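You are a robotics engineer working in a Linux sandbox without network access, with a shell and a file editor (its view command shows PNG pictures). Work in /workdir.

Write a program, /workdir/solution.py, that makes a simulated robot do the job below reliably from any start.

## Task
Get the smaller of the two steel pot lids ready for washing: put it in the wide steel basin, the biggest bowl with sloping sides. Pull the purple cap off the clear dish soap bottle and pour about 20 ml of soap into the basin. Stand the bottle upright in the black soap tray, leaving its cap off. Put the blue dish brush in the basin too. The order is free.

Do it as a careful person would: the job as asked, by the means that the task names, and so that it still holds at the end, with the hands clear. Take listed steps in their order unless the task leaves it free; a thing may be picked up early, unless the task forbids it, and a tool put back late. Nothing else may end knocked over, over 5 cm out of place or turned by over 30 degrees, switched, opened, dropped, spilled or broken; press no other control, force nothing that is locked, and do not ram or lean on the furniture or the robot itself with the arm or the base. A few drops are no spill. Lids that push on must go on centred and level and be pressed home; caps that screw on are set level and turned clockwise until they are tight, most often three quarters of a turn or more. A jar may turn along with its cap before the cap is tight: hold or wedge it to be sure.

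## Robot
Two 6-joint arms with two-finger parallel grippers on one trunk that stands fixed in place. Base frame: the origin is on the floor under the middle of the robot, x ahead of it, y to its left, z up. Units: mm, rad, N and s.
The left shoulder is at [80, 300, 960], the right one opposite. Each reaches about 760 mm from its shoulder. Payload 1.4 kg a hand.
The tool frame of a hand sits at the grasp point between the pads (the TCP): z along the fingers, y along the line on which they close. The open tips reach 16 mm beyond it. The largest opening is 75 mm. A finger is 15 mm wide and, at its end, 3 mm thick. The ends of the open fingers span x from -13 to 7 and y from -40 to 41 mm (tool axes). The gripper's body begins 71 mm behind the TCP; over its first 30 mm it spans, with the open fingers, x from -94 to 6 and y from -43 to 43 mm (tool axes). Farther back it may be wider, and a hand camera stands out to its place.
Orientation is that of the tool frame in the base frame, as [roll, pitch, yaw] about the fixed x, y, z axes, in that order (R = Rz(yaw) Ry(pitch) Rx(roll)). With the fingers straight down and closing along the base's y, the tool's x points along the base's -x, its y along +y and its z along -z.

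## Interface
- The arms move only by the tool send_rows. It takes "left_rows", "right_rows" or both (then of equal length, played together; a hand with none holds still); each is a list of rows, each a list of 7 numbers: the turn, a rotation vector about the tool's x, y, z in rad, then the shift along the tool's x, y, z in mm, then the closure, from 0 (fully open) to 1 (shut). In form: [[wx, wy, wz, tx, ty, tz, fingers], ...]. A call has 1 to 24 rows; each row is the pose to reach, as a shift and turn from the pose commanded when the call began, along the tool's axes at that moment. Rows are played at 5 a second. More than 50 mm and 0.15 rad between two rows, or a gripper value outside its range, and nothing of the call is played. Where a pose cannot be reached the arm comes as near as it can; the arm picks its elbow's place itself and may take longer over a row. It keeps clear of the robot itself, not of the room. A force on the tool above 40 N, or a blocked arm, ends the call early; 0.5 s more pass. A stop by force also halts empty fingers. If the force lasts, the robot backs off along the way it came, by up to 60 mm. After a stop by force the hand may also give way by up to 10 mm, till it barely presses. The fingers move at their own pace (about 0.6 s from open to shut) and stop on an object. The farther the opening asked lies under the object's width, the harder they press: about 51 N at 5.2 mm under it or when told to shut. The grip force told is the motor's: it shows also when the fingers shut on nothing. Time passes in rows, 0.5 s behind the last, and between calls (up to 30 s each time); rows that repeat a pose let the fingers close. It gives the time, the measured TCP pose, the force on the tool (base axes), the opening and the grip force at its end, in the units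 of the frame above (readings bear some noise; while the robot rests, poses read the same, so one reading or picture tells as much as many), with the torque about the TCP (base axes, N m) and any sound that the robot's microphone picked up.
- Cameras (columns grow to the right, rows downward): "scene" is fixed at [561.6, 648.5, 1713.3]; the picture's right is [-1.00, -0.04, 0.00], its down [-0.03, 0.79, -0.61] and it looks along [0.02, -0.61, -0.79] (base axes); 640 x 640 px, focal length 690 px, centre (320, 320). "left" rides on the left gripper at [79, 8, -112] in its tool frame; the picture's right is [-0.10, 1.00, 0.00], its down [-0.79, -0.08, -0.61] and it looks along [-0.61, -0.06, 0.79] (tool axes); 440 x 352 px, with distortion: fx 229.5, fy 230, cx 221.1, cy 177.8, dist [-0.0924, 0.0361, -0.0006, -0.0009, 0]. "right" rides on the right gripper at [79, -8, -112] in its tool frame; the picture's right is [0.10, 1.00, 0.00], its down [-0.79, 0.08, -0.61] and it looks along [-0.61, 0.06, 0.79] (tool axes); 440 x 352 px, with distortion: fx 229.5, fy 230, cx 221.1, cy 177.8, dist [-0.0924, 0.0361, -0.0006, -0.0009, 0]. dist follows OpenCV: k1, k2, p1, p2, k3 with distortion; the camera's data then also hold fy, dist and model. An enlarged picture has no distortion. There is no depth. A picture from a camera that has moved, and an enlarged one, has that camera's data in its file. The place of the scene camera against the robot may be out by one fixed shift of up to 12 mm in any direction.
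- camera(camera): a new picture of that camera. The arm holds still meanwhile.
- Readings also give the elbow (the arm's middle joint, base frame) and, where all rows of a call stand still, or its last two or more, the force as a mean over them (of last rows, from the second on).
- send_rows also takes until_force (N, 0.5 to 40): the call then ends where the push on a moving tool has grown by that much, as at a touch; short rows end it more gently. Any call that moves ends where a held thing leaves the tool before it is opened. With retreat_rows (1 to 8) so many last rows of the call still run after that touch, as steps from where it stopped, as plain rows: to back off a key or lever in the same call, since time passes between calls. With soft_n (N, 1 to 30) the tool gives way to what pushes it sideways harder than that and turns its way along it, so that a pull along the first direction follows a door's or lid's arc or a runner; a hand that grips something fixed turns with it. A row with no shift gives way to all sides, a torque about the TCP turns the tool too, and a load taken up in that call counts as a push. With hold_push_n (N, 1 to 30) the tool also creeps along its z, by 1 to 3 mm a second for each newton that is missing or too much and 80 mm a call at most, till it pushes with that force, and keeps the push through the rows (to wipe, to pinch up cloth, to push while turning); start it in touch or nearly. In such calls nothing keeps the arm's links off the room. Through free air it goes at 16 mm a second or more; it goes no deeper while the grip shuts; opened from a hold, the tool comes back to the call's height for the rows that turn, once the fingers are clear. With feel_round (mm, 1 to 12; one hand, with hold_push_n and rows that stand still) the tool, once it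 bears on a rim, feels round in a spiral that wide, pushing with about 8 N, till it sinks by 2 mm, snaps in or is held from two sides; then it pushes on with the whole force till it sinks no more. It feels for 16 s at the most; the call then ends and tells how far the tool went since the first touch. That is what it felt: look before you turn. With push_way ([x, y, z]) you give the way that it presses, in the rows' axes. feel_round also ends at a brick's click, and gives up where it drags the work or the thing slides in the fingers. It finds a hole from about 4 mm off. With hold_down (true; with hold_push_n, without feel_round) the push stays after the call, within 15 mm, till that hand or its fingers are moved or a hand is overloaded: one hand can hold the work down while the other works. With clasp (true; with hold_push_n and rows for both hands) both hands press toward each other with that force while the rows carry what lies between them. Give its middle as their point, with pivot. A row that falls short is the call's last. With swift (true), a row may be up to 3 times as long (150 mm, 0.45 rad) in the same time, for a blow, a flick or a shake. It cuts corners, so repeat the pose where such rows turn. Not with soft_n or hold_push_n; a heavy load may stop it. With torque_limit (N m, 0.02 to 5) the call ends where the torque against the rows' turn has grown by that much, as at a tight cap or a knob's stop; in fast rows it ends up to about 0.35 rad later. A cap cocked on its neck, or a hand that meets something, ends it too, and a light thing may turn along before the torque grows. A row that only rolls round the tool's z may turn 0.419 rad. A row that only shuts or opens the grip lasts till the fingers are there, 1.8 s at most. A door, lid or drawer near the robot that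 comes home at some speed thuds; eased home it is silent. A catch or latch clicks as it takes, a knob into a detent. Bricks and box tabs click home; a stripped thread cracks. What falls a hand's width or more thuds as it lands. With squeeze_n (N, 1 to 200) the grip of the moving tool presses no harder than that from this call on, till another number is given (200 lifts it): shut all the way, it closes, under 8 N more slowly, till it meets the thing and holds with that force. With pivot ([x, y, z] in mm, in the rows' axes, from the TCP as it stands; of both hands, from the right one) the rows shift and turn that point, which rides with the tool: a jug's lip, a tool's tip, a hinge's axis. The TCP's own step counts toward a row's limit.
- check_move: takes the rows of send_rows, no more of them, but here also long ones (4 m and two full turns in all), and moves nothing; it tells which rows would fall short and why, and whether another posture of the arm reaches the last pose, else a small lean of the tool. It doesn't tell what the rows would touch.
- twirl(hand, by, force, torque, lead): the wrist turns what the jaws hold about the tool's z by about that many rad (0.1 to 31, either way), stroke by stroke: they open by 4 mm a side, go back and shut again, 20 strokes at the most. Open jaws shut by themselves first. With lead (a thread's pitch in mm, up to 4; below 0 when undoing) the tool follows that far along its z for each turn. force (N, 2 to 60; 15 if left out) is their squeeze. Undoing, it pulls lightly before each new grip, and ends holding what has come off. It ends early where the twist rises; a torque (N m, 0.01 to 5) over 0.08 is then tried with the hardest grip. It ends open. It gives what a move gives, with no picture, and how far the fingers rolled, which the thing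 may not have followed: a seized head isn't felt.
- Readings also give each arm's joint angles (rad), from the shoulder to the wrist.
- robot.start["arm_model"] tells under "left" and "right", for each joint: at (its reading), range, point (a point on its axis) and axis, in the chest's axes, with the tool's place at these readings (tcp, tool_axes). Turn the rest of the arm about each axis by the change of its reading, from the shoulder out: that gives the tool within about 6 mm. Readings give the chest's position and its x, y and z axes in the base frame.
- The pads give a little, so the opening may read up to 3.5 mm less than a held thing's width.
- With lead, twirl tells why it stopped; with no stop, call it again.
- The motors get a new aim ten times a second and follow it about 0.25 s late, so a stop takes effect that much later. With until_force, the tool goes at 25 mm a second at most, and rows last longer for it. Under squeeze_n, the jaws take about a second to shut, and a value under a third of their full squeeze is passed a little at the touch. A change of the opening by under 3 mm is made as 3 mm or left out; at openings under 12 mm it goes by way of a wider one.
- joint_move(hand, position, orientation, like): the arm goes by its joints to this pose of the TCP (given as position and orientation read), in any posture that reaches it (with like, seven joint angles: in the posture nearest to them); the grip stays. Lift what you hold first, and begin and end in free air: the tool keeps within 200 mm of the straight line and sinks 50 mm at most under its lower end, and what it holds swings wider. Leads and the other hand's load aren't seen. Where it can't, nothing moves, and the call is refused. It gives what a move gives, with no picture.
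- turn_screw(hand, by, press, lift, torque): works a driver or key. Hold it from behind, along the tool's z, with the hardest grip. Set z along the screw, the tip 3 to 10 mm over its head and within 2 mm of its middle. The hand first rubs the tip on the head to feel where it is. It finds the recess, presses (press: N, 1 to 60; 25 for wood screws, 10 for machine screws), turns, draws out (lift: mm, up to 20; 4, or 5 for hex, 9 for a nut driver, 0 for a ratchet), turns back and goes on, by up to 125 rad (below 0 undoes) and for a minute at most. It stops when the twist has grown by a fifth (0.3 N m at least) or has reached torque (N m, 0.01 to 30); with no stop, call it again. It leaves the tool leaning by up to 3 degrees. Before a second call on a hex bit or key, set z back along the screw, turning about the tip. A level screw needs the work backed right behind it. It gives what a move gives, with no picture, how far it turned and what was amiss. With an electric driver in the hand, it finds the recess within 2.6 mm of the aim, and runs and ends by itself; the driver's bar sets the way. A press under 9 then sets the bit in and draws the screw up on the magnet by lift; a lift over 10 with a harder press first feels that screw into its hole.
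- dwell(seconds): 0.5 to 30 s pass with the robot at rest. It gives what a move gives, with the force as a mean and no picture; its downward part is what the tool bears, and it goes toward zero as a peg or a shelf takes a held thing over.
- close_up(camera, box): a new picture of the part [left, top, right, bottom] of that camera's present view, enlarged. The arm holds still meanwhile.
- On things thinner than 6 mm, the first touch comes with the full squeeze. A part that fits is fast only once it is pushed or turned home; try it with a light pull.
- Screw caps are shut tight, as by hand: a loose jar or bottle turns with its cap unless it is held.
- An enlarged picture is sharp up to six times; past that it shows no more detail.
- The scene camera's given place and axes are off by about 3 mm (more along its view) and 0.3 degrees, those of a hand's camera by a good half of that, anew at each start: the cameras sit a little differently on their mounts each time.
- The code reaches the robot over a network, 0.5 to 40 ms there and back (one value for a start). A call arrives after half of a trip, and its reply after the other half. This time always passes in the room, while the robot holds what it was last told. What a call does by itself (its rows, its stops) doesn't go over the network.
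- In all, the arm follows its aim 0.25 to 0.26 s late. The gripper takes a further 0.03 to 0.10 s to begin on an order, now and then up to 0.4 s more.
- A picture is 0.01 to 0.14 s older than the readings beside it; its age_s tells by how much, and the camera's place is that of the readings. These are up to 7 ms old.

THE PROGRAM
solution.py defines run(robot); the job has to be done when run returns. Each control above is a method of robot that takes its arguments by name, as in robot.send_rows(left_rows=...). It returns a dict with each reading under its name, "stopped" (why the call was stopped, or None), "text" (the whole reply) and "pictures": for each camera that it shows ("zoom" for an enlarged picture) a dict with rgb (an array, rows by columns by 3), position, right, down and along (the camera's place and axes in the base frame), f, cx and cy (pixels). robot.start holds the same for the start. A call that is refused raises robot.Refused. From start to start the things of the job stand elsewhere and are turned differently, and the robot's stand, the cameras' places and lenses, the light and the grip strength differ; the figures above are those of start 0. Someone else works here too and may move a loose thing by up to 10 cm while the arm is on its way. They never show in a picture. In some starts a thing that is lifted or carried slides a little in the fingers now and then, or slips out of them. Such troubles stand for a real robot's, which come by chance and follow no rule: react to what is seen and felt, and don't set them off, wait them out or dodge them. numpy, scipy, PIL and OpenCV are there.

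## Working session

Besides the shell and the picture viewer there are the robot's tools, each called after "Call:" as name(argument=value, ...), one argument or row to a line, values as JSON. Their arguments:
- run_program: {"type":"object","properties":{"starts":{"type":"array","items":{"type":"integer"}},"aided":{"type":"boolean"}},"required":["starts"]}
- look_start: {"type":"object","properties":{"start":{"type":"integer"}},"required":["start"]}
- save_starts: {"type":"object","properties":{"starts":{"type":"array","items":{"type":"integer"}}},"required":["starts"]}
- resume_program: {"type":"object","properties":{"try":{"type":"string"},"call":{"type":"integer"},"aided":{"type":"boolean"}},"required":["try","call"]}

Start 0 reads:
time_s: 0.0
left_position: [397.2, 297.3, 886.9]
left_orientation: [-3.136, 0.001, 3.131]
left_wrist_force: [-0.4, -0.7, 1.6]
left_torque: [0.02, 0.0, 0.03]
left_gripper_width: 75.0
left_gripper_force: 0.0
left_joint angles: [0.005, 0.464, 0.0, 1.623, 1.052, 1.566, -0.005]
left_elbow: [198.0, 299.1, 1196.2]
right_position: [397.7, -299.8, 885.4]
right_orientation: [-3.136, 0.003, -3.131]
right_wrist_force: [-0.6, 0.2, 0.1]
right_torque: [-0.02, 0.02, 0.02]
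right_gripper_width: 75.0
right_gripper_force: 0.1
right_joint angles: [0.005, 0.464, 0.0, 1.628, 1.045, 1.576, -0.007]
right_elbow: [198.0, -298.9, 1196.1]
chest position: [-0.1, 0.0, 960.0]
chest axes: [[1.0, 0.0, 0.0], [0.0, 1.0, 0.0], [0.0, 0.0, 1.0]]
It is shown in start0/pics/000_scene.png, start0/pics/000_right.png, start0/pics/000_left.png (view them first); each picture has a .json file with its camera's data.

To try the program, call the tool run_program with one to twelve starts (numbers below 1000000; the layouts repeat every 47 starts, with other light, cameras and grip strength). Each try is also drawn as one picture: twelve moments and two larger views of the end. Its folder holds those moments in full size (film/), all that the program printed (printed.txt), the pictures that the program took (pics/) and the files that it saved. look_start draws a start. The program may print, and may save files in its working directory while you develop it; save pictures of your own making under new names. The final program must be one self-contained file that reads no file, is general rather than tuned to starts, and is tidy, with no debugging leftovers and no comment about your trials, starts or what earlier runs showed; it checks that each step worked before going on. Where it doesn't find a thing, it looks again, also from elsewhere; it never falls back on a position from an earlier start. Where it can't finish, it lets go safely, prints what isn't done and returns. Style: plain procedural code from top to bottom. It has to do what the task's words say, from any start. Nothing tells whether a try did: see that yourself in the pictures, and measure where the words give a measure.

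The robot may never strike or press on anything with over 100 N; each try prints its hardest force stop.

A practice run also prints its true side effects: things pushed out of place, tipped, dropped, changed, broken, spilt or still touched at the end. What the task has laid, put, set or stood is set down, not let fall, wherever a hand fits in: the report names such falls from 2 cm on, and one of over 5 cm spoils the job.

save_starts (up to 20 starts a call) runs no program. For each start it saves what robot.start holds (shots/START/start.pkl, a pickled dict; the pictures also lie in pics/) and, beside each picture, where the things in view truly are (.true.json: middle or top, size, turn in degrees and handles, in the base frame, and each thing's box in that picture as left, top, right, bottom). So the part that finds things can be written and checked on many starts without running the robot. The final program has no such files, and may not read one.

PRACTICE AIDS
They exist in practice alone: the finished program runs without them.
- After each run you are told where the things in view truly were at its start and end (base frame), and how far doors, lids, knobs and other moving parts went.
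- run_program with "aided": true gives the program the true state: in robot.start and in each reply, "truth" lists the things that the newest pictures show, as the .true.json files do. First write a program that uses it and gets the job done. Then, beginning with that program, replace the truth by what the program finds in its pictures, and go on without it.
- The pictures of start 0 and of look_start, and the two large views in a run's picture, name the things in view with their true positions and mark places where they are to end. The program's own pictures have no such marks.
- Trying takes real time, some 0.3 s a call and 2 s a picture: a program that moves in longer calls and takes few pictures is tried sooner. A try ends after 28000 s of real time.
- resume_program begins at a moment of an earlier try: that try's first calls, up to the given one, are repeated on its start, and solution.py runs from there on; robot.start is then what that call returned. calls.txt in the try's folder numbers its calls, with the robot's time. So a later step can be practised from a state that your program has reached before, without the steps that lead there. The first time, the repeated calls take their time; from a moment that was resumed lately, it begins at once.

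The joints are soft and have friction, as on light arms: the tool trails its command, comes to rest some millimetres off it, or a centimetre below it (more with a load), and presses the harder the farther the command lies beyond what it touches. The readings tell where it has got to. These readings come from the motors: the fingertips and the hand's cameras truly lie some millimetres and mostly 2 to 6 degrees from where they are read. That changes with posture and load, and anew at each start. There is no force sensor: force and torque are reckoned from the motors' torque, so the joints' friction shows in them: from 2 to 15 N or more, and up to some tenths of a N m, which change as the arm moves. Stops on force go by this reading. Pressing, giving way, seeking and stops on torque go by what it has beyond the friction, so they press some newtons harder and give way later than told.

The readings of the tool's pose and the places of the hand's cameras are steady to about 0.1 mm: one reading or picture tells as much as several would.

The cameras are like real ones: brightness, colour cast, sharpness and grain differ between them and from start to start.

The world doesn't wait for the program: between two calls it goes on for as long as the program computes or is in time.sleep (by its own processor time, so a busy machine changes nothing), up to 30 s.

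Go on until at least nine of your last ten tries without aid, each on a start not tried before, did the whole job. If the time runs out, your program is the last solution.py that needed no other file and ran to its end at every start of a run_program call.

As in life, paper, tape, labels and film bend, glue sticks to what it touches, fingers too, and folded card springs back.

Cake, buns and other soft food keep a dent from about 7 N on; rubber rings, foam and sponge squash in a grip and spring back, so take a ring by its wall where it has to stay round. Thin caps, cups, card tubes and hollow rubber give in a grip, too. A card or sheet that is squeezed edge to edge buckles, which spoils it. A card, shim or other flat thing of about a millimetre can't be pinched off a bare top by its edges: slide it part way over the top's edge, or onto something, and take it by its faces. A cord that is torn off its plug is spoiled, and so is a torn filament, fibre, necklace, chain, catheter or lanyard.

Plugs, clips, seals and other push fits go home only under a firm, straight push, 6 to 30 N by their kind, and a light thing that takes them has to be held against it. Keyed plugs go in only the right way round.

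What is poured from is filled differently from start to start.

```bash
cd /workdir; ls -laR . | head -50; cat start0/pics/*.json; nproc; python3 -c "import numpy, scipy, cv2, PIL; print(numpy.__version__, scipy.__version__, cv2.__version__, PIL.__version__)"; python3 --version
```

```text
.:
total 16
drwxr-xr-x  4 agent agent 4096 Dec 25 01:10 .
drwxr-xr-x 22 root  root  4096 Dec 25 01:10 ..
drwxr-xr-x  2 agent agent 4096 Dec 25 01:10 pics
drwxr-xr-x  3 agent agent 4096 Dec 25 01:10 start0

./pics:
total 8
drwxr-xr-x 2 agent agent 4096 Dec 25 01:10 .
drwxr-xr-x 4 agent agent 4096 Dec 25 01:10 ..

./start0:
total 12
drwxr-xr-x 3 agent agent 4096 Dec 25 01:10 .
drwxr-xr-x 4 agent agent 4096 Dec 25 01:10 ..
drwxr-xr-x 2 agent agent 4096 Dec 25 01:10 pics

./start0/pics:
total 1216
drwxr-xr-x 2 agent agent   4096 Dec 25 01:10 .
drwxr-xr-x 3 agent agent   4096 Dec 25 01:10 ..
-rw-r--r-- 1 agent agent    275 Jan  1  1970 000_left.json
-rw-r--r-- 1 agent agent 201646 Jan  1  1970 000_left.png
-rw-r--r-- 1 agent agent    277 Jan  1  1970 000_right.json
-rw-r--r-- 1 agent agent 234756 Jan  1  1970 000_right.png
-rw-r--r-- 1 agent agent    197 Jan  1  1970 000_scene.json
-rw-r--r-- 1 agent agent 780321 Jan  1  1970 000_scene.png
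{"position": [318.0, 306.4, 998.9], "right": [0.1091, 0.9941, -0.0035], "down": [0.7856, -0.084, 0.613], "along": [0.6091, -0.0696, -0.7901], "f": 229.5, "cx": 221.1, "cy": 177.8, "fy": 230.0, "dist": [-0.0924, 0.0361, -0.0006, -0.0009, 0], "model": "radial", "age_s": 0.043}{"position": [318.2, -307.6, 997.5], "right": [-0.1074, 0.9942, -0.0041], "down": [0.7839, 0.0872, 0.6147], "along": [0.6115, 0.0628, -0.7887], "f": 229.5, "cx": 221.1, "cy": 177.8, "fy": 230.0, "dist": [-0.0924, 0.0361, -0.0006, -0.0009, 0], "model": "radial", "age_s": 0.038}{"position": [561.6, 648.5, 1713.3], "right": [-0.9992, -0.0394, 0.0], "down": [-0.0313, 0.7935, -0.6078], "along": [0.0239, -0.6073, -0.7941], "f": 689.7, "cx": 320.0, "cy": 320.0, "age_s": 0.018}2
2.3.5 1.16.1 4.12.0 12.3.0
Python 3.13.15
```

View /workdir/start0/pics/000_scene.png

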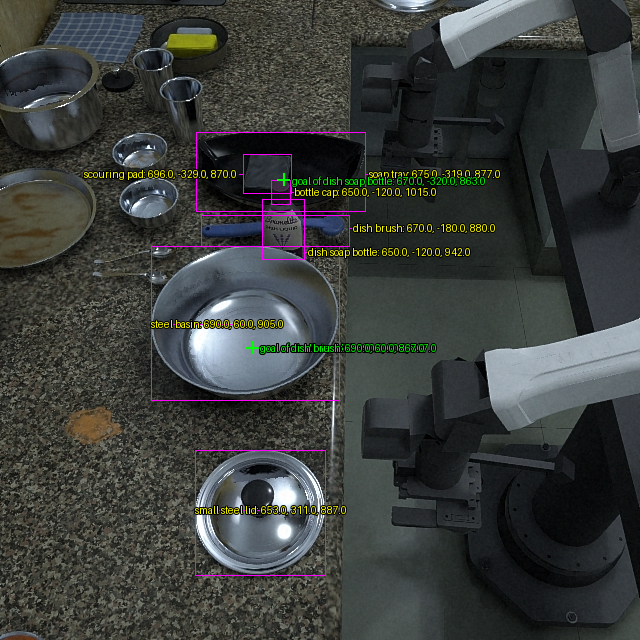

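View /workdir/start0/pics/000_right.png

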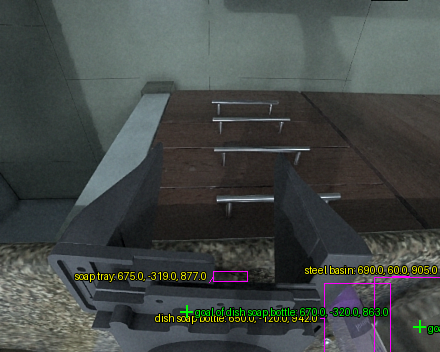

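View /workdir/start0/pics/000_left.png

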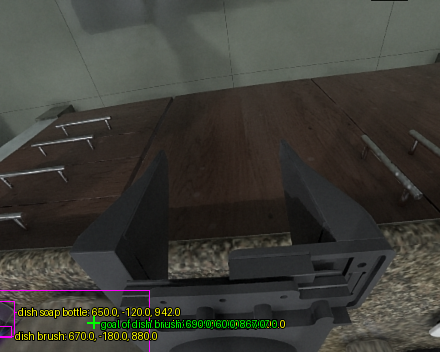

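Call:
save_starts(
  starts=[0,1,2,3,4,5,6,7,8,9,10,11,12,13,14,15,16,17,18,19],
)

```text
shots/0: start.pkl, pics/000_scene.true.json, pics/000_right.true.json, pics/000_left.true.json
shots/1: start.pkl, pics/000_scene.true.json, pics/000_right.true.json, pics/000_left.true.json
shots/2: start.pkl, pics/000_scene.true.json, pics/000_right.true.json, pics/000_left.true.json
shots/3: start.pkl, pics/000_scene.true.json, pics/000_right.true.json, pics/000_left.true.json
shots/4: start.pkl, pics/000_scene.true.json, pics/000_right.true.json, pics/000_left.true.json
shots/5: start.pkl, pics/000_scene.true.json, pics/000_right.true.json, pics/000_left.true.json
shots/6: start.pkl, pics/000_scene.true.json, pics/000_right.true.json, pics/000_left.true.json
shots/7: start.pkl, pics/000_scene.true.json, pics/000_right.true.json, pics/000_left.true.json
shots/8: start.pkl, pics/000_scene.true.json, pics/000_right.true.json, pics/000_left.true.json
shots/9: start.pkl, pics/000_scene.true.json, pics/000_right.true.json, pics/000_left.true.json
shots/10: start.pkl, pics/000_scene.true.json, pics/000_right.true.json, pics/000_left.true.json
shots/11: start.pkl, pics/000_scene.true.json, pics/000_right.true.json, pics/000_left.true.json
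shots/12: start.pkl, pics/000_scene.true.json, pics/000_right.true.json, pics/000_left.true.json
shots/13: start.pkl, pics/000_scene.true.json, pics/000_right.true.json, pics/000_left.true.json
shots/14: start.pkl, pics/000_scene.true.json, pics/000_right.true.json, pics/000_left.true.json
shots/15: start.pkl, pics/000_scene.true.json, pics/000_right.true.json, pics/000_left.true.json
shots/16: start.pkl, pics/000_scene.true.json, pics/000_right.true.json, pics/000_left.true.json
shots/17: start.pkl, pics/000_scene.true.json, pics/000_right.true.json, pics/000_left.true.json
shots/18: start.pkl, pics/000_scene.true.json, pics/000_right.true.json, pics/000_left.true.json
shots/19: start.pkl, pics/000_scene.true.json, pics/000_right.true.json, pics/000_left.true.json
```

Call:
look_start(
  start=1,
)

```text
time_s: 0.0
left_position: [343.5, 518.9, 888.6]
left_orientation: [3.126, 0.003, -3.14]
left_wrist_force: [-0.1, 0.9, 0.3]
left_torque: [0.0, 0.02, -0.01]
left_gripper_width: 75.0
left_gripper_force: 0.1
left_joint angles: [-0.585, 0.501, 0.0, 1.562, 1.068, 1.583, -0.583]
left_elbow: [182.0, 381.0, 1192.1]
right_position: [399.6, -299.6, 886.4]
right_orientation: [-3.134, 0.014, 3.14]
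right_wrist_force: [0.1, 0.9, -0.2]
right_torque: [-0.06, -0.03, 0.01]
right_gripper_width: 75.0
right_gripper_force: 0.0
right_joint angles: [0.003, 0.463, 0.0, 1.625, 1.04, 1.578, 0.005]
right_elbow: [198.1, -299.2, 1196.1]
chest position: [-0.1, -0.0, 959.9]
chest axes: [[1.0, 0.0, 0.0], [0.0, 1.0, 0.0], [0.0, 0.0, 1.0]]
pictures: runs/002_start1/pics/000_scene.png, runs/002_start1/pics/000_right.png, runs/002_start1/pics/000_left.png
```

Call:
save_starts(
  starts=[20,21,22,23,24,25,26,27,28,29,30,31,32,33,34,35,36,37,38,39],
)

```text
shots/20: start.pkl, pics/000_scene.true.json, pics/000_right.true.json, pics/000_left.true.json
shots/21: start.pkl, pics/000_scene.true.json, pics/000_right.true.json, pics/000_left.true.json
shots/22: start.pkl, pics/000_scene.true.json, pics/000_right.true.json, pics/000_left.true.json
shots/23: start.pkl, pics/000_scene.true.json, pics/000_right.true.json, pics/000_left.true.json
shots/24: start.pkl, pics/000_scene.true.json, pics/000_right.true.json, pics/000_left.true.json
shots/25: start.pkl, pics/000_scene.true.json, pics/000_right.true.json, pics/000_left.true.json
shots/26: start.pkl, pics/000_scene.true.json, pics/000_right.true.json, pics/000_left.true.json
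shots/27: start.pkl, pics/000_scene.true.json, pics/000_right.true.json, pics/000_left.true.json
shots/28: start.pkl, pics/000_scene.true.json, pics/000_right.true.json, pics/000_left.true.json
shots/29: start.pkl, pics/000_scene.true.json, pics/000_right.true.json, pics/000_left.true.json
shots/30: start.pkl, pics/000_scene.true.json, pics/000_right.true.json, pics/000_left.true.json
shots/31: start.pkl, pics/000_scene.true.json, pics/000_right.true.json, pics/000_left.true.json
shots/32: start.pkl, pics/000_scene.true.json, pics/000_right.true.json, pics/000_left.true.json
shots/33: start.pkl, pics/000_scene.true.json, pics/000_right.true.json, pics/000_left.true.json
shots/34: start.pkl, pics/000_scene.true.json, pics/000_right.true.json, pics/000_left.true.json
shots/35: start.pkl, pics/000_scene.true.json, pics/000_right.true.json, pics/000_left.true.json
shots/36: start.pkl, pics/000_scene.true.json, pics/000_right.true.json, pics/000_left.true.json
shots/37: start.pkl, pics/000_scene.true.json, pics/000_right.true.json, pics/000_left.true.json
shots/38: start.pkl, pics/000_scene.true.json, pics/000_right.true.json, pics/000_left.true.json
shots/39: start.pkl, pics/000_scene.true.json, pics/000_right.true.json, pics/000_left.true.json
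```

Call:
save_starts(
  starts=[40,41,42,43,44,45,46,47,48,49],
)

```text
shots/40: start.pkl, pics/000_scene.true.json, pics/000_right.true.json, pics/000_left.true.json
shots/41: start.pkl, pics/000_scene.true.json, pics/000_right.true.json, pics/000_left.true.json
shots/42: start.pkl, pics/000_scene.true.json, pics/000_right.true.json, pics/000_left.true.json
shots/43: start.pkl, pics/000_scene.true.json, pics/000_right.true.json, pics/000_left.true.json
shots/44: start.pkl, pics/000_scene.true.json, pics/000_right.true.json, pics/000_left.true.json
shots/45: start.pkl, pics/000_scene.true.json, pics/000_right.true.json, pics/000_left.true.json
shots/46: start.pkl, pics/000_scene.true.json, pics/000_right.true.json, pics/000_left.true.json
shots/47: start.pkl, pics/000_scene.true.json, pics/000_right.true.json, pics/000_left.true.json
shots/48: start.pkl, pics/000_scene.true.json, pics/000_right.true.json, pics/000_left.true.json
shots/49: start.pkl, pics/000_scene.true.json, pics/000_right.true.json, pics/000_left.true.json
```

```bash
cd /workdir; cat shots/0/pics/000_scene.true.json; echo; cat shots/1/pics/000_scene.true.json; echo; python3 -c "
import pickle,pprint
s=pickle.load(open('shots/0/start.pkl','rb'))
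for k,v in s.items():
    if k=='pictures':
        for c,p in v.items(): print(c,{a:(b if a!='rgb' else b.shape) for a,b in p.items()})
    else: print(k, v)
"
```

```text
{"time_s": 0.0, "things": [{"name": "small steel lid", "centre": [653.0, 311.0, 887.0], "size": [166.0, 166.0, 53.0], "yaw": -163.0, "tilt": 0, "foot_top_z": [860.0, 913.0], "handles": [[653.0, 311.0, 906.0]], "box": [195, 450, 325, 575]}, {"name": "steel basin", "centre": [690.0, 60.0, 905.0], "size": [260.0, 253.0, 91.0], "yaw": -180.0, "tilt": 0, "foot_top_z": [860.0, 951.0], "box": [151, 246, 339, 400]}, {"name": "dish soap bottle", "centre": [650.0, -120.0, 942.0], "size": [63.0, 42.0, 164.0], "yaw": 180.0, "tilt": 0, "foot_top_z": [860.0, 1024.0], "box": [262, 199, 304, 259]}, {"name": "black soap tray", "top": [670.0, -320.0, 863.0], "size": [200.0, 120.0], "yaw": 180.0}, {"name": "dish brush", "centre": [670.0, -180.0, 880.0], "size": [250.0, 50.0, 39.0], "yaw": -180.0, "tilt": 0, "foot_top_z": [860.0, 899.0], "handles": [[735.0, -179.0, 873.0]], "box": [201, 215, 349, 246]}, {"name": "soap tray", "centre": [675.0, -319.0, 877.0], "size": [318.0, 203.0, 34.0], "yaw": 180.0, "tilt": 0, "foot_top_z": [860.0, 894.0], "box": [196, 132, 365, 211]}, {"name": "scouring pad", "centre": [696.0, -329.0, 870.0], "corners": [[731.0, -376.0, 870.0], [736.0, -286.0, 870.0], [661.0, -282.0, 870.0], [656.0, -372.0, 870.0]], "top_z": 876.0, "box": [243, 154, 291, 193]}, {"name": "bottle cap", "centre": [650.0, -120.0, 1015.0], "size": [27.0, 27.0, 24.0], "yaw": 180.0, "tilt": 0, "foot_top_z": [1003.0, 1027.0], "box": [271, 180, 290, 204]}]}
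{"time_s": 0.0, "things": [{"name": "small steel lid", "centre": [671.0, 386.0, 887.0], "size": [166.0, 166.0, 53.0], "yaw": 141.0, "tilt": 0, "foot_top_z": [860.0, 913.0], "handles": [[671.0, 386.0, 906.0]], "box": [128, 355, 236, 435]}, {"name": "steel basin", "centre": [640.0, 60.0, 905.0], "size": [260.0, 253.0, 91.0], "yaw": -180.0, "tilt": 0, "foot_top_z": [860.0, 951.0], "box": [255, 222, 405, 330]}, {"name": "dish soap bottle", "centre": [599.0, -101.0, 942.0], "size": [63.0, 42.0, 164.0], "yaw": 179.0, "tilt": 0, "foot_top_z": [860.0, 1024.0], "box": [385, 208, 419, 277]}, {"name": "black soap tray", "top": [620.0, -320.0, 863.0], "size": [200.0, 120.0], "yaw": 180.0}, {"name": "dish brush", "centre": [620.0, -180.0, 880.0], "size": [250.0, 50.0, 39.0], "yaw": -180.0, "tilt": 0, "foot_top_z": [860.0, 899.0], "handles": [[685.0, -179.0, 873.0]], "box": [361, 222, 467, 273]}, {"name": "soap tray", "centre": [625.0, -319.0, 877.0], "size": [318.0, 203.0, 34.0], "yaw": 180.0, "tilt": 0, "foot_top_z": [860.0, 894.0], "box": [387, 173, 524, 245]}, {"name": "kitchen scale tare button", "centre": [564.0, 625.0, 879.0], "handles": [[564.0, 625.0, 881.0]], "moves": "slides", "axis": [0.0, 0.0, -1.0], "now": -0.0, "shut_open": [0.0, 2.0], "box": [82, 530, 97, 544]}, {"name": "scouring pad", "centre": [646.0, -329.0, 870.0], "corners": [[681.0, -376.0, 870.0], [686.0, -286.0, 870.0], [611.0, -282.0, 870.0], [606.0, -372.0, 870.0]], "top_z": 876.0, "box": [413, 196, 465, 227]}, {"name": "bottle cap", "centre": [599.0, -101.0, 1015.0], "size": [27.0, 27.0, 24.0], "yaw": 179.0, "tilt": 0, "foot_top_z": [1003.0, 1027.0], "box": [397, 192, 413, 211]}, {"name": "kitchen scale", "centre": [650.0, 680.0, 869.0], "size": [170.0, 220.0, 18.0], "yaw": -90.0, "tilt": 0, "foot_top_z": [860.0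, 878.0], "box": [0, 446, 115, 634]}, {"name": "top drawer", "centre": [779.0, -195.0, 724.0], "handles": [[515.0, -195.0, 741.0]], "moves": "slides", "axis": [-1.0, 0.0, 0.0], "now": -0.0, "shut_open": [0.0, 515.0], "box": [397, 257, 490, 343]}, {"name": "steel tumbler", "centre": [810.0, -450.0, 911.0], "size": [75.0, 73.0, 102.0], "yaw": 180.0, "tilt": 0, "foot_top_z": [860.0, 962.0], "box": [396, 125, 429, 174]}, {"name": "small steel bowl", "centre": [840.0, -225.0, 880.0], "size": [97.0, 95.0, 41.0], "yaw": -180.0, "tilt": 0, "foot_top_z": [860.0, 901.0], "box": [319, 177, 364, 211]}]}
stopped None
text time_s: 0.0
left_position: [397.2, 297.3, 886.9]
left_orientation: [-3.136, 0.001, 3.131]
left_wrist_force: [-0.4, -0.7, 1.6]
left_torque: [0.02, 0.0, 0.03]
left_gripper_width: 75.0
left_gripper_force: 0.0
left_joint angles: [0.005, 0.464, 0.0, 1.623, 1.052, 1.566, -0.005]
left_elbow: [198.0, 299.1, 1196.2]
right_position: [397.7, -299.8, 885.4]
right_orientation: [-3.136, 0.003, -3.131]
right_wrist_force: [-0.6, 0.2, 0.1]
right_torque: [-0.02, 0.02, 0.02]
right_gripper_width: 75.0
right_gripper_force: 0.1
right_joint angles: [0.005, 0.464, 0.0, 1.628, 1.045, 1.576, -0.007]
right_elbow: [198.0, -298.9, 1196.1]
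chest position: [-0.1, 0.0, 960.0]
chest axes: [[1.0, 0.0, 0.0], [0.0, 1.0, 0.0], [0.0, 0.0, 1.0]]
time_s 0.0
left_position [397.2, 297.3, 886.9]
left_orientation [-3.136, 0.001, 3.131]
left_wrist_force [-0.4, -0.7, 1.6]
left_torque [0.02, 0.0, 0.03]
left_gripper_width 75.0
left_gripper_force 0.0
left_joint angles [0.005, 0.464, 0.0, 1.623, 1.052, 1.566, -0.005]
left_elbow [198.0, 299.1, 1196.2]
right_position [397.7, -299.8, 885.4]
right_orientation [-3.136, 0.003, -3.131]
right_wrist_force [-0.6, 0.2, 0.1]
right_torque [-0.02, 0.02, 0.02]
right_gripper_width 75.0
right_gripper_force 0.1
right_joint angles [0.005, 0.464, 0.0, 1.628, 1.045, 1.576, -0.007]
right_elbow [198.0, -298.9, 1196.1]
chest position [-0.1, 0.0, 960.0]
chest axes [[1.0, 0.0, 0.0], [0.0, 1.0, 0.0], [0.0, 0.0, 1.0]]
scene {'position': array([ 561.6,  648.5, 1713.3]), 'right': array([-0.9992, -0.0394,  0.    ]), 'down': array([-0.0313,  0.7935, -0.6078]), 'along': array([ 0.0239, -0.6073, -0.7941]), 'f': 689.7, 'cx': 320.0, 'cy': 320.0, 'age_s': 0.018, 'rgb': (640, 640, 3)}
right {'position': array([ 318.2, -307.6,  997.5]), 'right': array([-0.1074,  0.9942, -0.0041]), 'down': array([0.7839, 0.0872, 0.6147]), 'along': array([ 0.6115,  0.0628, -0.7887]), 'f': 229.5, 'cx': 221.1, 'cy': 177.8, 'fy': 230.0, 'dist': array([-0.0924,  0.0361, -0.0006, -0.0009,  0.    ]), 'model': 'radial', 'age_s': 0.038, 'rgb': (352, 440, 3)}
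left {'position': array([318. , 306.4, 998.9]), 'right': array([ 0.1091,  0.9941, -0.0035]), 'down': array([ 0.7856, -0.084 ,  0.613 ]), 'along': array([ 0.6091, -0.0696, -0.7901]), 'f': 229.5, 'cx': 221.1, 'cy': 177.8, 'fy': 230.0, 'dist': array([-0.0924,  0.0361, -0.0006, -0.0009,  0.    ]), 'model': 'radial', 'age_s': 0.043, 'rgb': (352, 440, 3)}
arm_model {'left': {'at': [0.00576, 0.46373, 0.0, 1.62333, 1.05313, 1.56486, -0.00454], 'range': [[-2.58309, 3.01942], [-1.53589, 2.05949], [0.0, 0.0], [0.03491, 3.05433], [-1.53589, 1.53589], [0.03491, 3.10669], [-2.05949, 2.05949]], 'point': [[60.0, 300.0, -40.9], [80.0, 299.9, 0.0], [80.0, 299.9, 0.0], [198.1, 299.2, 236.1], [440.8, 297.8, 167.3], [480.4, 297.6, 93.4], [440.9, 297.6, 58.0]], 'axis': [[0.0, 0.0, -1.0], [0.0058, 1.0, 0.0], [0.0, 0.0, 0.0], [0.0058, 1.0, 0.0], [0.0058, 1.0, 0.0], [1.0, -0.0058, 0.0013], [-0.0013, 0.0059, 1.0]], 'slides': [False, False, False, False, False, False, False], 'tcp': [397.1, 297.3, -73.0], 'tool_axes': [[-0.9999, 0.0102, -0.0013], [0.0102, 0.9999, -0.0059], [0.0013, -0.0059, -1.0]]}, 'right': {'at': [0.00471, 0.46443, 0.0, 1.62769, 1.04545, 1.57656, -0.00646], 'range': [[-2.58309, 3.01942], [-1.53589, 2.05949], [0.0, 0.0], [0.03491, 3.05433], [-1.53589, 1.53589], [0.03491, 3.10669], [-2.05949, 2.05949]], 'point': [[60.0, -300.0, -40.9], [80.0, -299.9, 0.0], [80.0, -299.9, 0.0], [198.3, -299.3, 236.0], [440.6, -298.2, 166.0], [480.4, -298.0, 92.2], [441.0, -298.4, 56.7]], 'axis': [[0.0, 0.0, 1.0], [-0.0047, 1.0, 0.0], [0.0, 0.0, 0.0], [-0.0047, 1.0, 0.0], [-0.0047, 1.0, 0.0], [-1.0, -0.0047, -0.0041], [0.0041, -0.0057, -1.0]], 'slides': [False, False, False, False, False, False, False], 'tcp': [397.6, -299.7, -74.4], 'tool_axes': [[-0.9999, -0.0112, -0.004], [-0.0112, 0.9999, -0.0058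], [0.0041, -0.0057, -1.0]]}}
```

View /workdir/runs/002_start1/pics/000_scene.png

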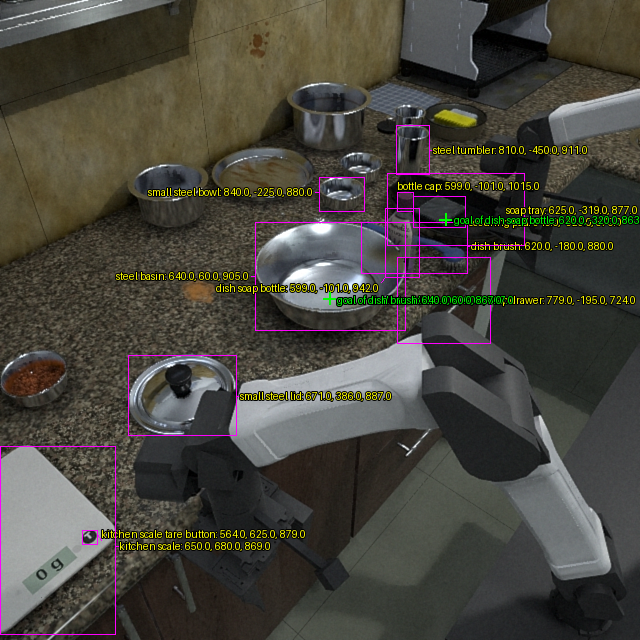

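```bash
cd /workdir; mkdir -p dev view; cat > dev/tab.py <<'E'
import json,pickle,numpy as np
from PIL import Image, ImageDraw
names=set()
for i in range(50):
    s=pickle.load(open(f'shots/{i}/start.pkl','rb'))
    T={}
    for c in ['scene','left','right']:
        for t in json.load(open(f'shots/{i}/pics/000_{c}.true.json'))['things']: T.setdefault(t['name'],t)
    names|=set(T)
    def g(n):
        t=T.get(n)
        if not t: return '-'
        c=t.get('centre',t.get('top'))
        return '%4d %4d %4d y%4s'%(*c,int(t.get('yaw',0)))
    p=s['pictures']['scene']
    print(i,'|',g('small steel lid'),'|',g('steel basin'),'|',g('dish soap bottle'),'|',g('dish brush'),'|',g('soap tray'),'|',g('scouring pad'),'| cam',p['position'].round(),p['f'])
print(names)
for k in range(0,48,12):
    im=Image.new('RGB',(4*480,3*480))
    for j in range(12):
        s=pickle.load(open(f'shots/{k+j}/start.pkl','rb'))
        a=Image.fromarray(s['pictures']['scene']['rgb']).resize((480,480))
        ImageDraw.Draw(a).text((5,5),str(k+j),fill=(255,255,0))
        im.paste(a,((j%4)*480,(j//4)*480))
    im.save(f'view/all{k}.png')
E
python3 dev/tab.py
```

```text
0 |  653  311  887 y-163 |  690   60  905 y-180 |  650 -120  942 y 180 |  670 -180  880 y-180 |  675 -319  877 y 180 |  696 -329  870 y   0 | cam [ 562.  648. 1713.] 689.7
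1 |  671  386  887 y 141 |  640   60  905 y-180 |  599 -101  942 y 179 |  620 -180  880 y-180 |  625 -319  877 y 180 |  646 -329  870 y   0 | cam [  95.  740. 1596.] 614.1
2 |  641  351  887 y 178 |  690  110  905 y-180 |  650  -70  942 y 180 |  670 -130  880 y-180 |  675 -269  877 y 180 |  696 -279  870 y   0 | cam [ 388. 1066. 1960.] 879.2
3 |  772  392  887 y-166 |  740  110  905 y-180 |  700  -70  942 y 180 |  720 -130  880 y-180 |  725 -269  877 y 180 |  746 -279  870 y   0 | cam [ 956. -686. 1523.] 718.3
4 |  723  447  887 y  42 |  740  110  905 y-180 |  654  -61  942 y-174 |  720 -130  880 y-180 |  725 -269  877 y 180 |  746 -279  870 y   0 | cam [ 634. 1453. 2176.] 879.2
5 |  729  377  887 y  17 |  690  110  905 y-180 |  650  -70  942 y-180 |  670 -130  880 y-180 |  675 -269  877 y 180 |  696 -279  870 y   0 | cam [ 239.  708. 1649.] 653.5
6 |  628  419  887 y -24 |  640  110  905 y-180 |  643  -64  942 y  -8 |  620 -130  880 y-180 |  625 -269  877 y 180 |  646 -279  870 y   0 | cam [ 412.  839. 1696.] 771.1
7 |  723  396  887 y  -8 |  690  160  905 y-180 |  650  -20  942 y 180 |  670  -80  880 y-180 |  675 -219  877 y 180 |  696 -229  870 y   0 | cam [ 286.  806. 1704.] 762.9
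8 |  697  457  887 y-109 |  690  110  905 y-180 |  592  -63  942 y-171 |  670 -130  880 y-180 |  675 -269  877 y 180 |  696 -279  870 y   0 | cam [ 567.  894. 1655.] 694.3
9 |  660  388  887 y 111 |  690  110  905 y-180 |  650  -70  942 y 180 |  670 -130  880 y-180 |  675 -269  877 y 180 |  696 -279  870 y   0 | cam [ 544.  786. 1779.] 752.3
10 |  645  393  887 y -89 |  690   60  905 y-180 |  607 -110  942 y-160 |  670 -180  880 y-180 |  675 -319  877 y 180 |  696 -329  870 y   0 | cam [ 616.  808. 1718.] 706.1
11 |  682  379  887 y -32 |  673   83  905 y  86 |  705 -111  942 y  89 |  670 -180  880 y-180 |  675 -319  877 y 180 |  696 -329  870 y   0 | cam [ 752. -771. 1553.] 679.7
12 |  793  391  887 y   6 |  690  160  905 y-180 |  657  -16  942 y 175 |  670  -80  880 y-180 |  675 -219  877 y 180 |  696 -229  870 y   0 | cam [  89.  841. 1971.] 844.7
13 |  810  334  887 y-105 |  740   60  905 y-180 |  700 -120  942 y 180 |  720 -180  880 y-180 |  725 -319  877 y 180 |  746 -329  870 y   0 | cam [ 403.  749. 1646.] 690.6
14 |  682  385  887 y  65 |  640  110  905 y-180 |  600  -70  942 y 180 |  620 -130  880 y-180 |  625 -269  877 y 180 |  646 -279  870 y   0 | cam [ 335. -720. 1533.] 665.3
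15 |  760  315  887 y -63 |  690   60  905 y-180 |  648 -110  942 y  19 |  670 -180  880 y-180 |  675 -319  877 y 180 |  696 -329  870 y   0 | cam [ 836. -750. 1568.] 708.7
16 |  741  401  887 y -77 |  690  110  905 y-180 |  633  -58  942 y   7 |  670 -130  880 y-180 |  675 -269  877 y 180 |  696 -279  870 y   0 | cam [ 505. -726. 1546.] 651.7
17 |  745  323  887 y -64 |  690   60  905 y-180 |  597 -112  942 y 167 |  670 -180  880 y-180 |  675 -319  877 y 180 |  696 -329  870 y   0 | cam [ 439.  710. 1716.] 714.2
18 |  661  435  887 y-167 |  690  110  905 y-180 |  688  -62  942 y-178 |  670 -130  880 y-180 |  675 -269  877 y 180 |  696 -279  870 y   0 | cam [ 414.  906. 1608.] 780.7
19 |  611  520  887 y -30 |  640  160  905 y-180 |  600  -20  942 y 180 |  620  -80  880 y-180 |  625 -219  877 y 180 |  646 -229  870 y   0 | cam [ 893. -926. 1720.] 879.2
20 |  777  367  887 y 137 |  690  110  905 y-180 |  641  -64  942 y  12 |  670 -130  880 y-180 |  675 -269  877 y 180 |  696 -279  870 y   0 | cam [ 245.  700. 1670.] 617.0
21 |  659  466  887 y  23 |  690  160  905 y-180 |  600   -5  942 y  -6 |  670  -80  880 y-180 |  675 -219  877 y 180 |  696 -229  870 y   0 | cam [ 515.  944. 1617.] 733.9
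22 |  618  408  887 y  14 |  640  110  905 y-180 |  657  -55  942 y  -9 |  620 -130  880 y-180 |  625 -269  877 y 180 |  646 -279  870 y   0 | cam [ 529.  893. 1613.] 728.8
23 |  773  299  887 y-168 |  690   60  905 y-180 |  650 -120  942 y-180 |  670 -180  880 y-180 |  675 -319  877 y 180 |  696 -329  870 y   0 | cam [ 757. -788. 1533.] 688.9
24 |  628  422  887 y   0 |  720  179  905 y -88 |  639  -59  942 y -19 |  670 -130  880 y-180 |  675 -269  877 y 180 |  696 -279  870 y   0 | cam [1034. 1064. 1898.] 879.2
25 |  785  341  887 y   4 |  690  110  905 y-180 |  628  -64  942 y-167 |  670 -130  880 y-180 |  675 -269  877 y 180 |  696 -279  870 y   0 | cam [  74. 1189. 2174.] 879.2
26 |  672  404  887 y -97 |  640  110  905 y-180 |  600  -70  942 y 180 |  620 -130  880 y-180 |  625 -269  877 y 180 |  646 -279  870 y   0 | cam [ 640. -712. 1582.] 669.3
27 |  712  361  887 y 156 |  740  110  905 y-180 |  700  -70  942 y 180 |  720 -130  880 y-180 |  725 -269  877 y 180 |  746 -279  870 y   0 | cam [ 326.  730. 1646.] 732.6
28 |  699  423  887 y  89 |  690  110  905 y-180 |  657  -60  942 y  15 |  670 -130  880 y-180 |  675 -269  877 y 180 |  696 -279  870 y   0 | cam [ 200. 1082. 1891.] 873.6
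29 |  679  367  887 y  80 |  640   60  905 y-180 |  590 -108  942 y   0 |  620 -180  880 y-180 |  625 -319  877 y 180 |  646 -329  870 y   0 | cam [ 895.  748. 1681.] 682.4
30 |  727  367  887 y -34 |  690  110  905 y-180 |  623  -60  942 y -18 |  670 -130  880 y-180 |  675 -269  877 y 180 |  696 -279  870 y   0 | cam [  901. -1015.  1697.] 879.2
31 |  631  392  887 y 110 |  690  110  905 y-180 |  696  -60  942 y 171 |  670 -130  880 y-180 |  675 -269  877 y 180 |  696 -279  870 y   0 | cam [ 399.  800. 1730.] 809.7
32 |  673  438  887 y 127 |  690  160  905 y-180 |  650  -20  942 y 180 |  670  -80  880 y-180 |  675 -219  877 y 180 |  696 -229  870 y   0 | cam [ 462.  886. 1658.] 785.5
33 |  657  422  887 y-110 |  690   60  905 y-180 |  708 -114  942 y-167 |  670 -180  880 y-180 |  675 -319  877 y 180 |  696 -329  870 y   0 | cam [  53.  649. 1675.] 612.4
34 |  621  442  887 y -87 |  690  110  905 y-180 |  650  -70  942 y 180 |  670 -130  880 y-180 |  675 -269  877 y 180 |  696 -279  870 y   0 | cam [  95.  815. 1548.] 604.7
35 |  680  432  887 y 114 |  755  154  905 y  83 |  655  -43  942 y  10 |  720 -130  880 y-180 |  725 -269  877 y 180 |  746 -279  870 y   0 | cam [ 680.  954. 1585.] 727.4
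36 |  699  364  887 y-164 |  690  110  905 y-180 |  650  -70  942 y-180 |  670 -130  880 y-180 |  675 -269  877 y 180 |  696 -279  870 y   0 | cam [1027.  672. 1619.] 673.0
37 |  785  397  887 y-107 |  740  110  905 y-180 |  700  -70  942 y 180 |  720 -130  880 y-180 |  725 -269  877 y 180 |  746 -279  870 y   0 | cam [ 207. -636. 2069.] 794.3
38 |  691  456  887 y  90 |  712  102  905 y  -2 |  700  -70  942 y 180 |  720 -130  880 y-180 |  725 -269  877 y 180 |  746 -279  870 y   0 | cam [ 471. 1132. 1917.] 879.2
39 |  603  368  887 y  19 |  640  110  905 y-180 |  600  -70  942 y 180 |  620 -130  880 y-180 |  625 -269  877 y 180 |  646 -279  870 y   0 | cam [ 448. 1038. 2004.] 879.2
40 |  657  339  887 y  97 |  690   60  905 y-180 |  666 -118  942 y   0 |  680 -180  880 y 180 |  675 -319  877 y 180 |  696 -329  870 y   0 | cam [ 430.  888. 1969.] 879.2
41 |  646  441  887 y  97 |  647  173  905 y-177 |  609   -2  942 y 179 |  670  -80  880 y-180 |  675 -219  877 y 180 |  696 -229  870 y   0 | cam [ 628.  803. 1766.] 704.6
42 |  667  343  887 y  53 |  690   60  905 y-180 |  650 -120  942 y 180 |  670 -180  880 y-180 |  675 -319  877 y 180 |  696 -329  870 y   0 | cam [ 217. 1167. 2255.] 879.2
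43 |  780  374  887 y 159 |  690  110  905 y-180 |  720  -70  942 y-178 |  670 -130  880 y-180 |  675 -269  877 y 180 |  696 -279  870 y   0 | cam [ 650.  755. 1734.] 712.1
44 |  650  430  887 y 146 |  690  160  905 y-180 |  674  -14  942 y  16 |  670  -80  880 y-180 |  675 -219  877 y 180 |  696 -229  870 y   0 | cam [ 399. 1095. 1959.] 879.2
45 |  693  367  887 y -39 |  690  110  905 y-180 |  649  -64  942 y -12 |  670 -130  880 y-180 |  675 -269  877 y 180 |  696 -279  870 y   0 | cam [ 770. -718. 1563.] 698.1
46 |  659  410  887 y 115 |  640  110  905 y-180 |  600  -70  942 y 180 |  620 -130  880 y-180 |  625 -269  877 y 180 |  646 -279  870 y   0 | cam [ 806. -992. 1755.] 879.2
47 |  653  311  887 y-163 |  690   60  905 y-180 |  650 -120  942 y 180 |  670 -180  880 y-180 |  675 -319  877 y 180 |  696 -329  870 y   0 | cam [1022.  787. 1966.] 879.2
48 |  671  386  887 y 141 |  640   60  905 y-180 |  599 -101  942 y 178 |  620 -180  880 y-180 |  625 -319  877 y 180 |  646 -329  870 y   0 | cam [ 870. -998. 1802.] 879.2
49 |  641  351  887 y 178 |  690  110  905 y-180 |  650  -70  942 y 180 |  670 -130  880 y-180 |  675 -269  877 y 180 |  696 -279  870 y   0 | cam [ 318.  782. 1719.] 879.2
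{'dish soap bottle', 'soap tray', 'black soap tray', 'scouring pad', 'dish brush', 'steel basin', 'bottle cap', 'kitchen scale', 'small steel bowl', 'small steel lid', 'steel tumbler', 'kitchen scale tare button', 'top drawer'}
```

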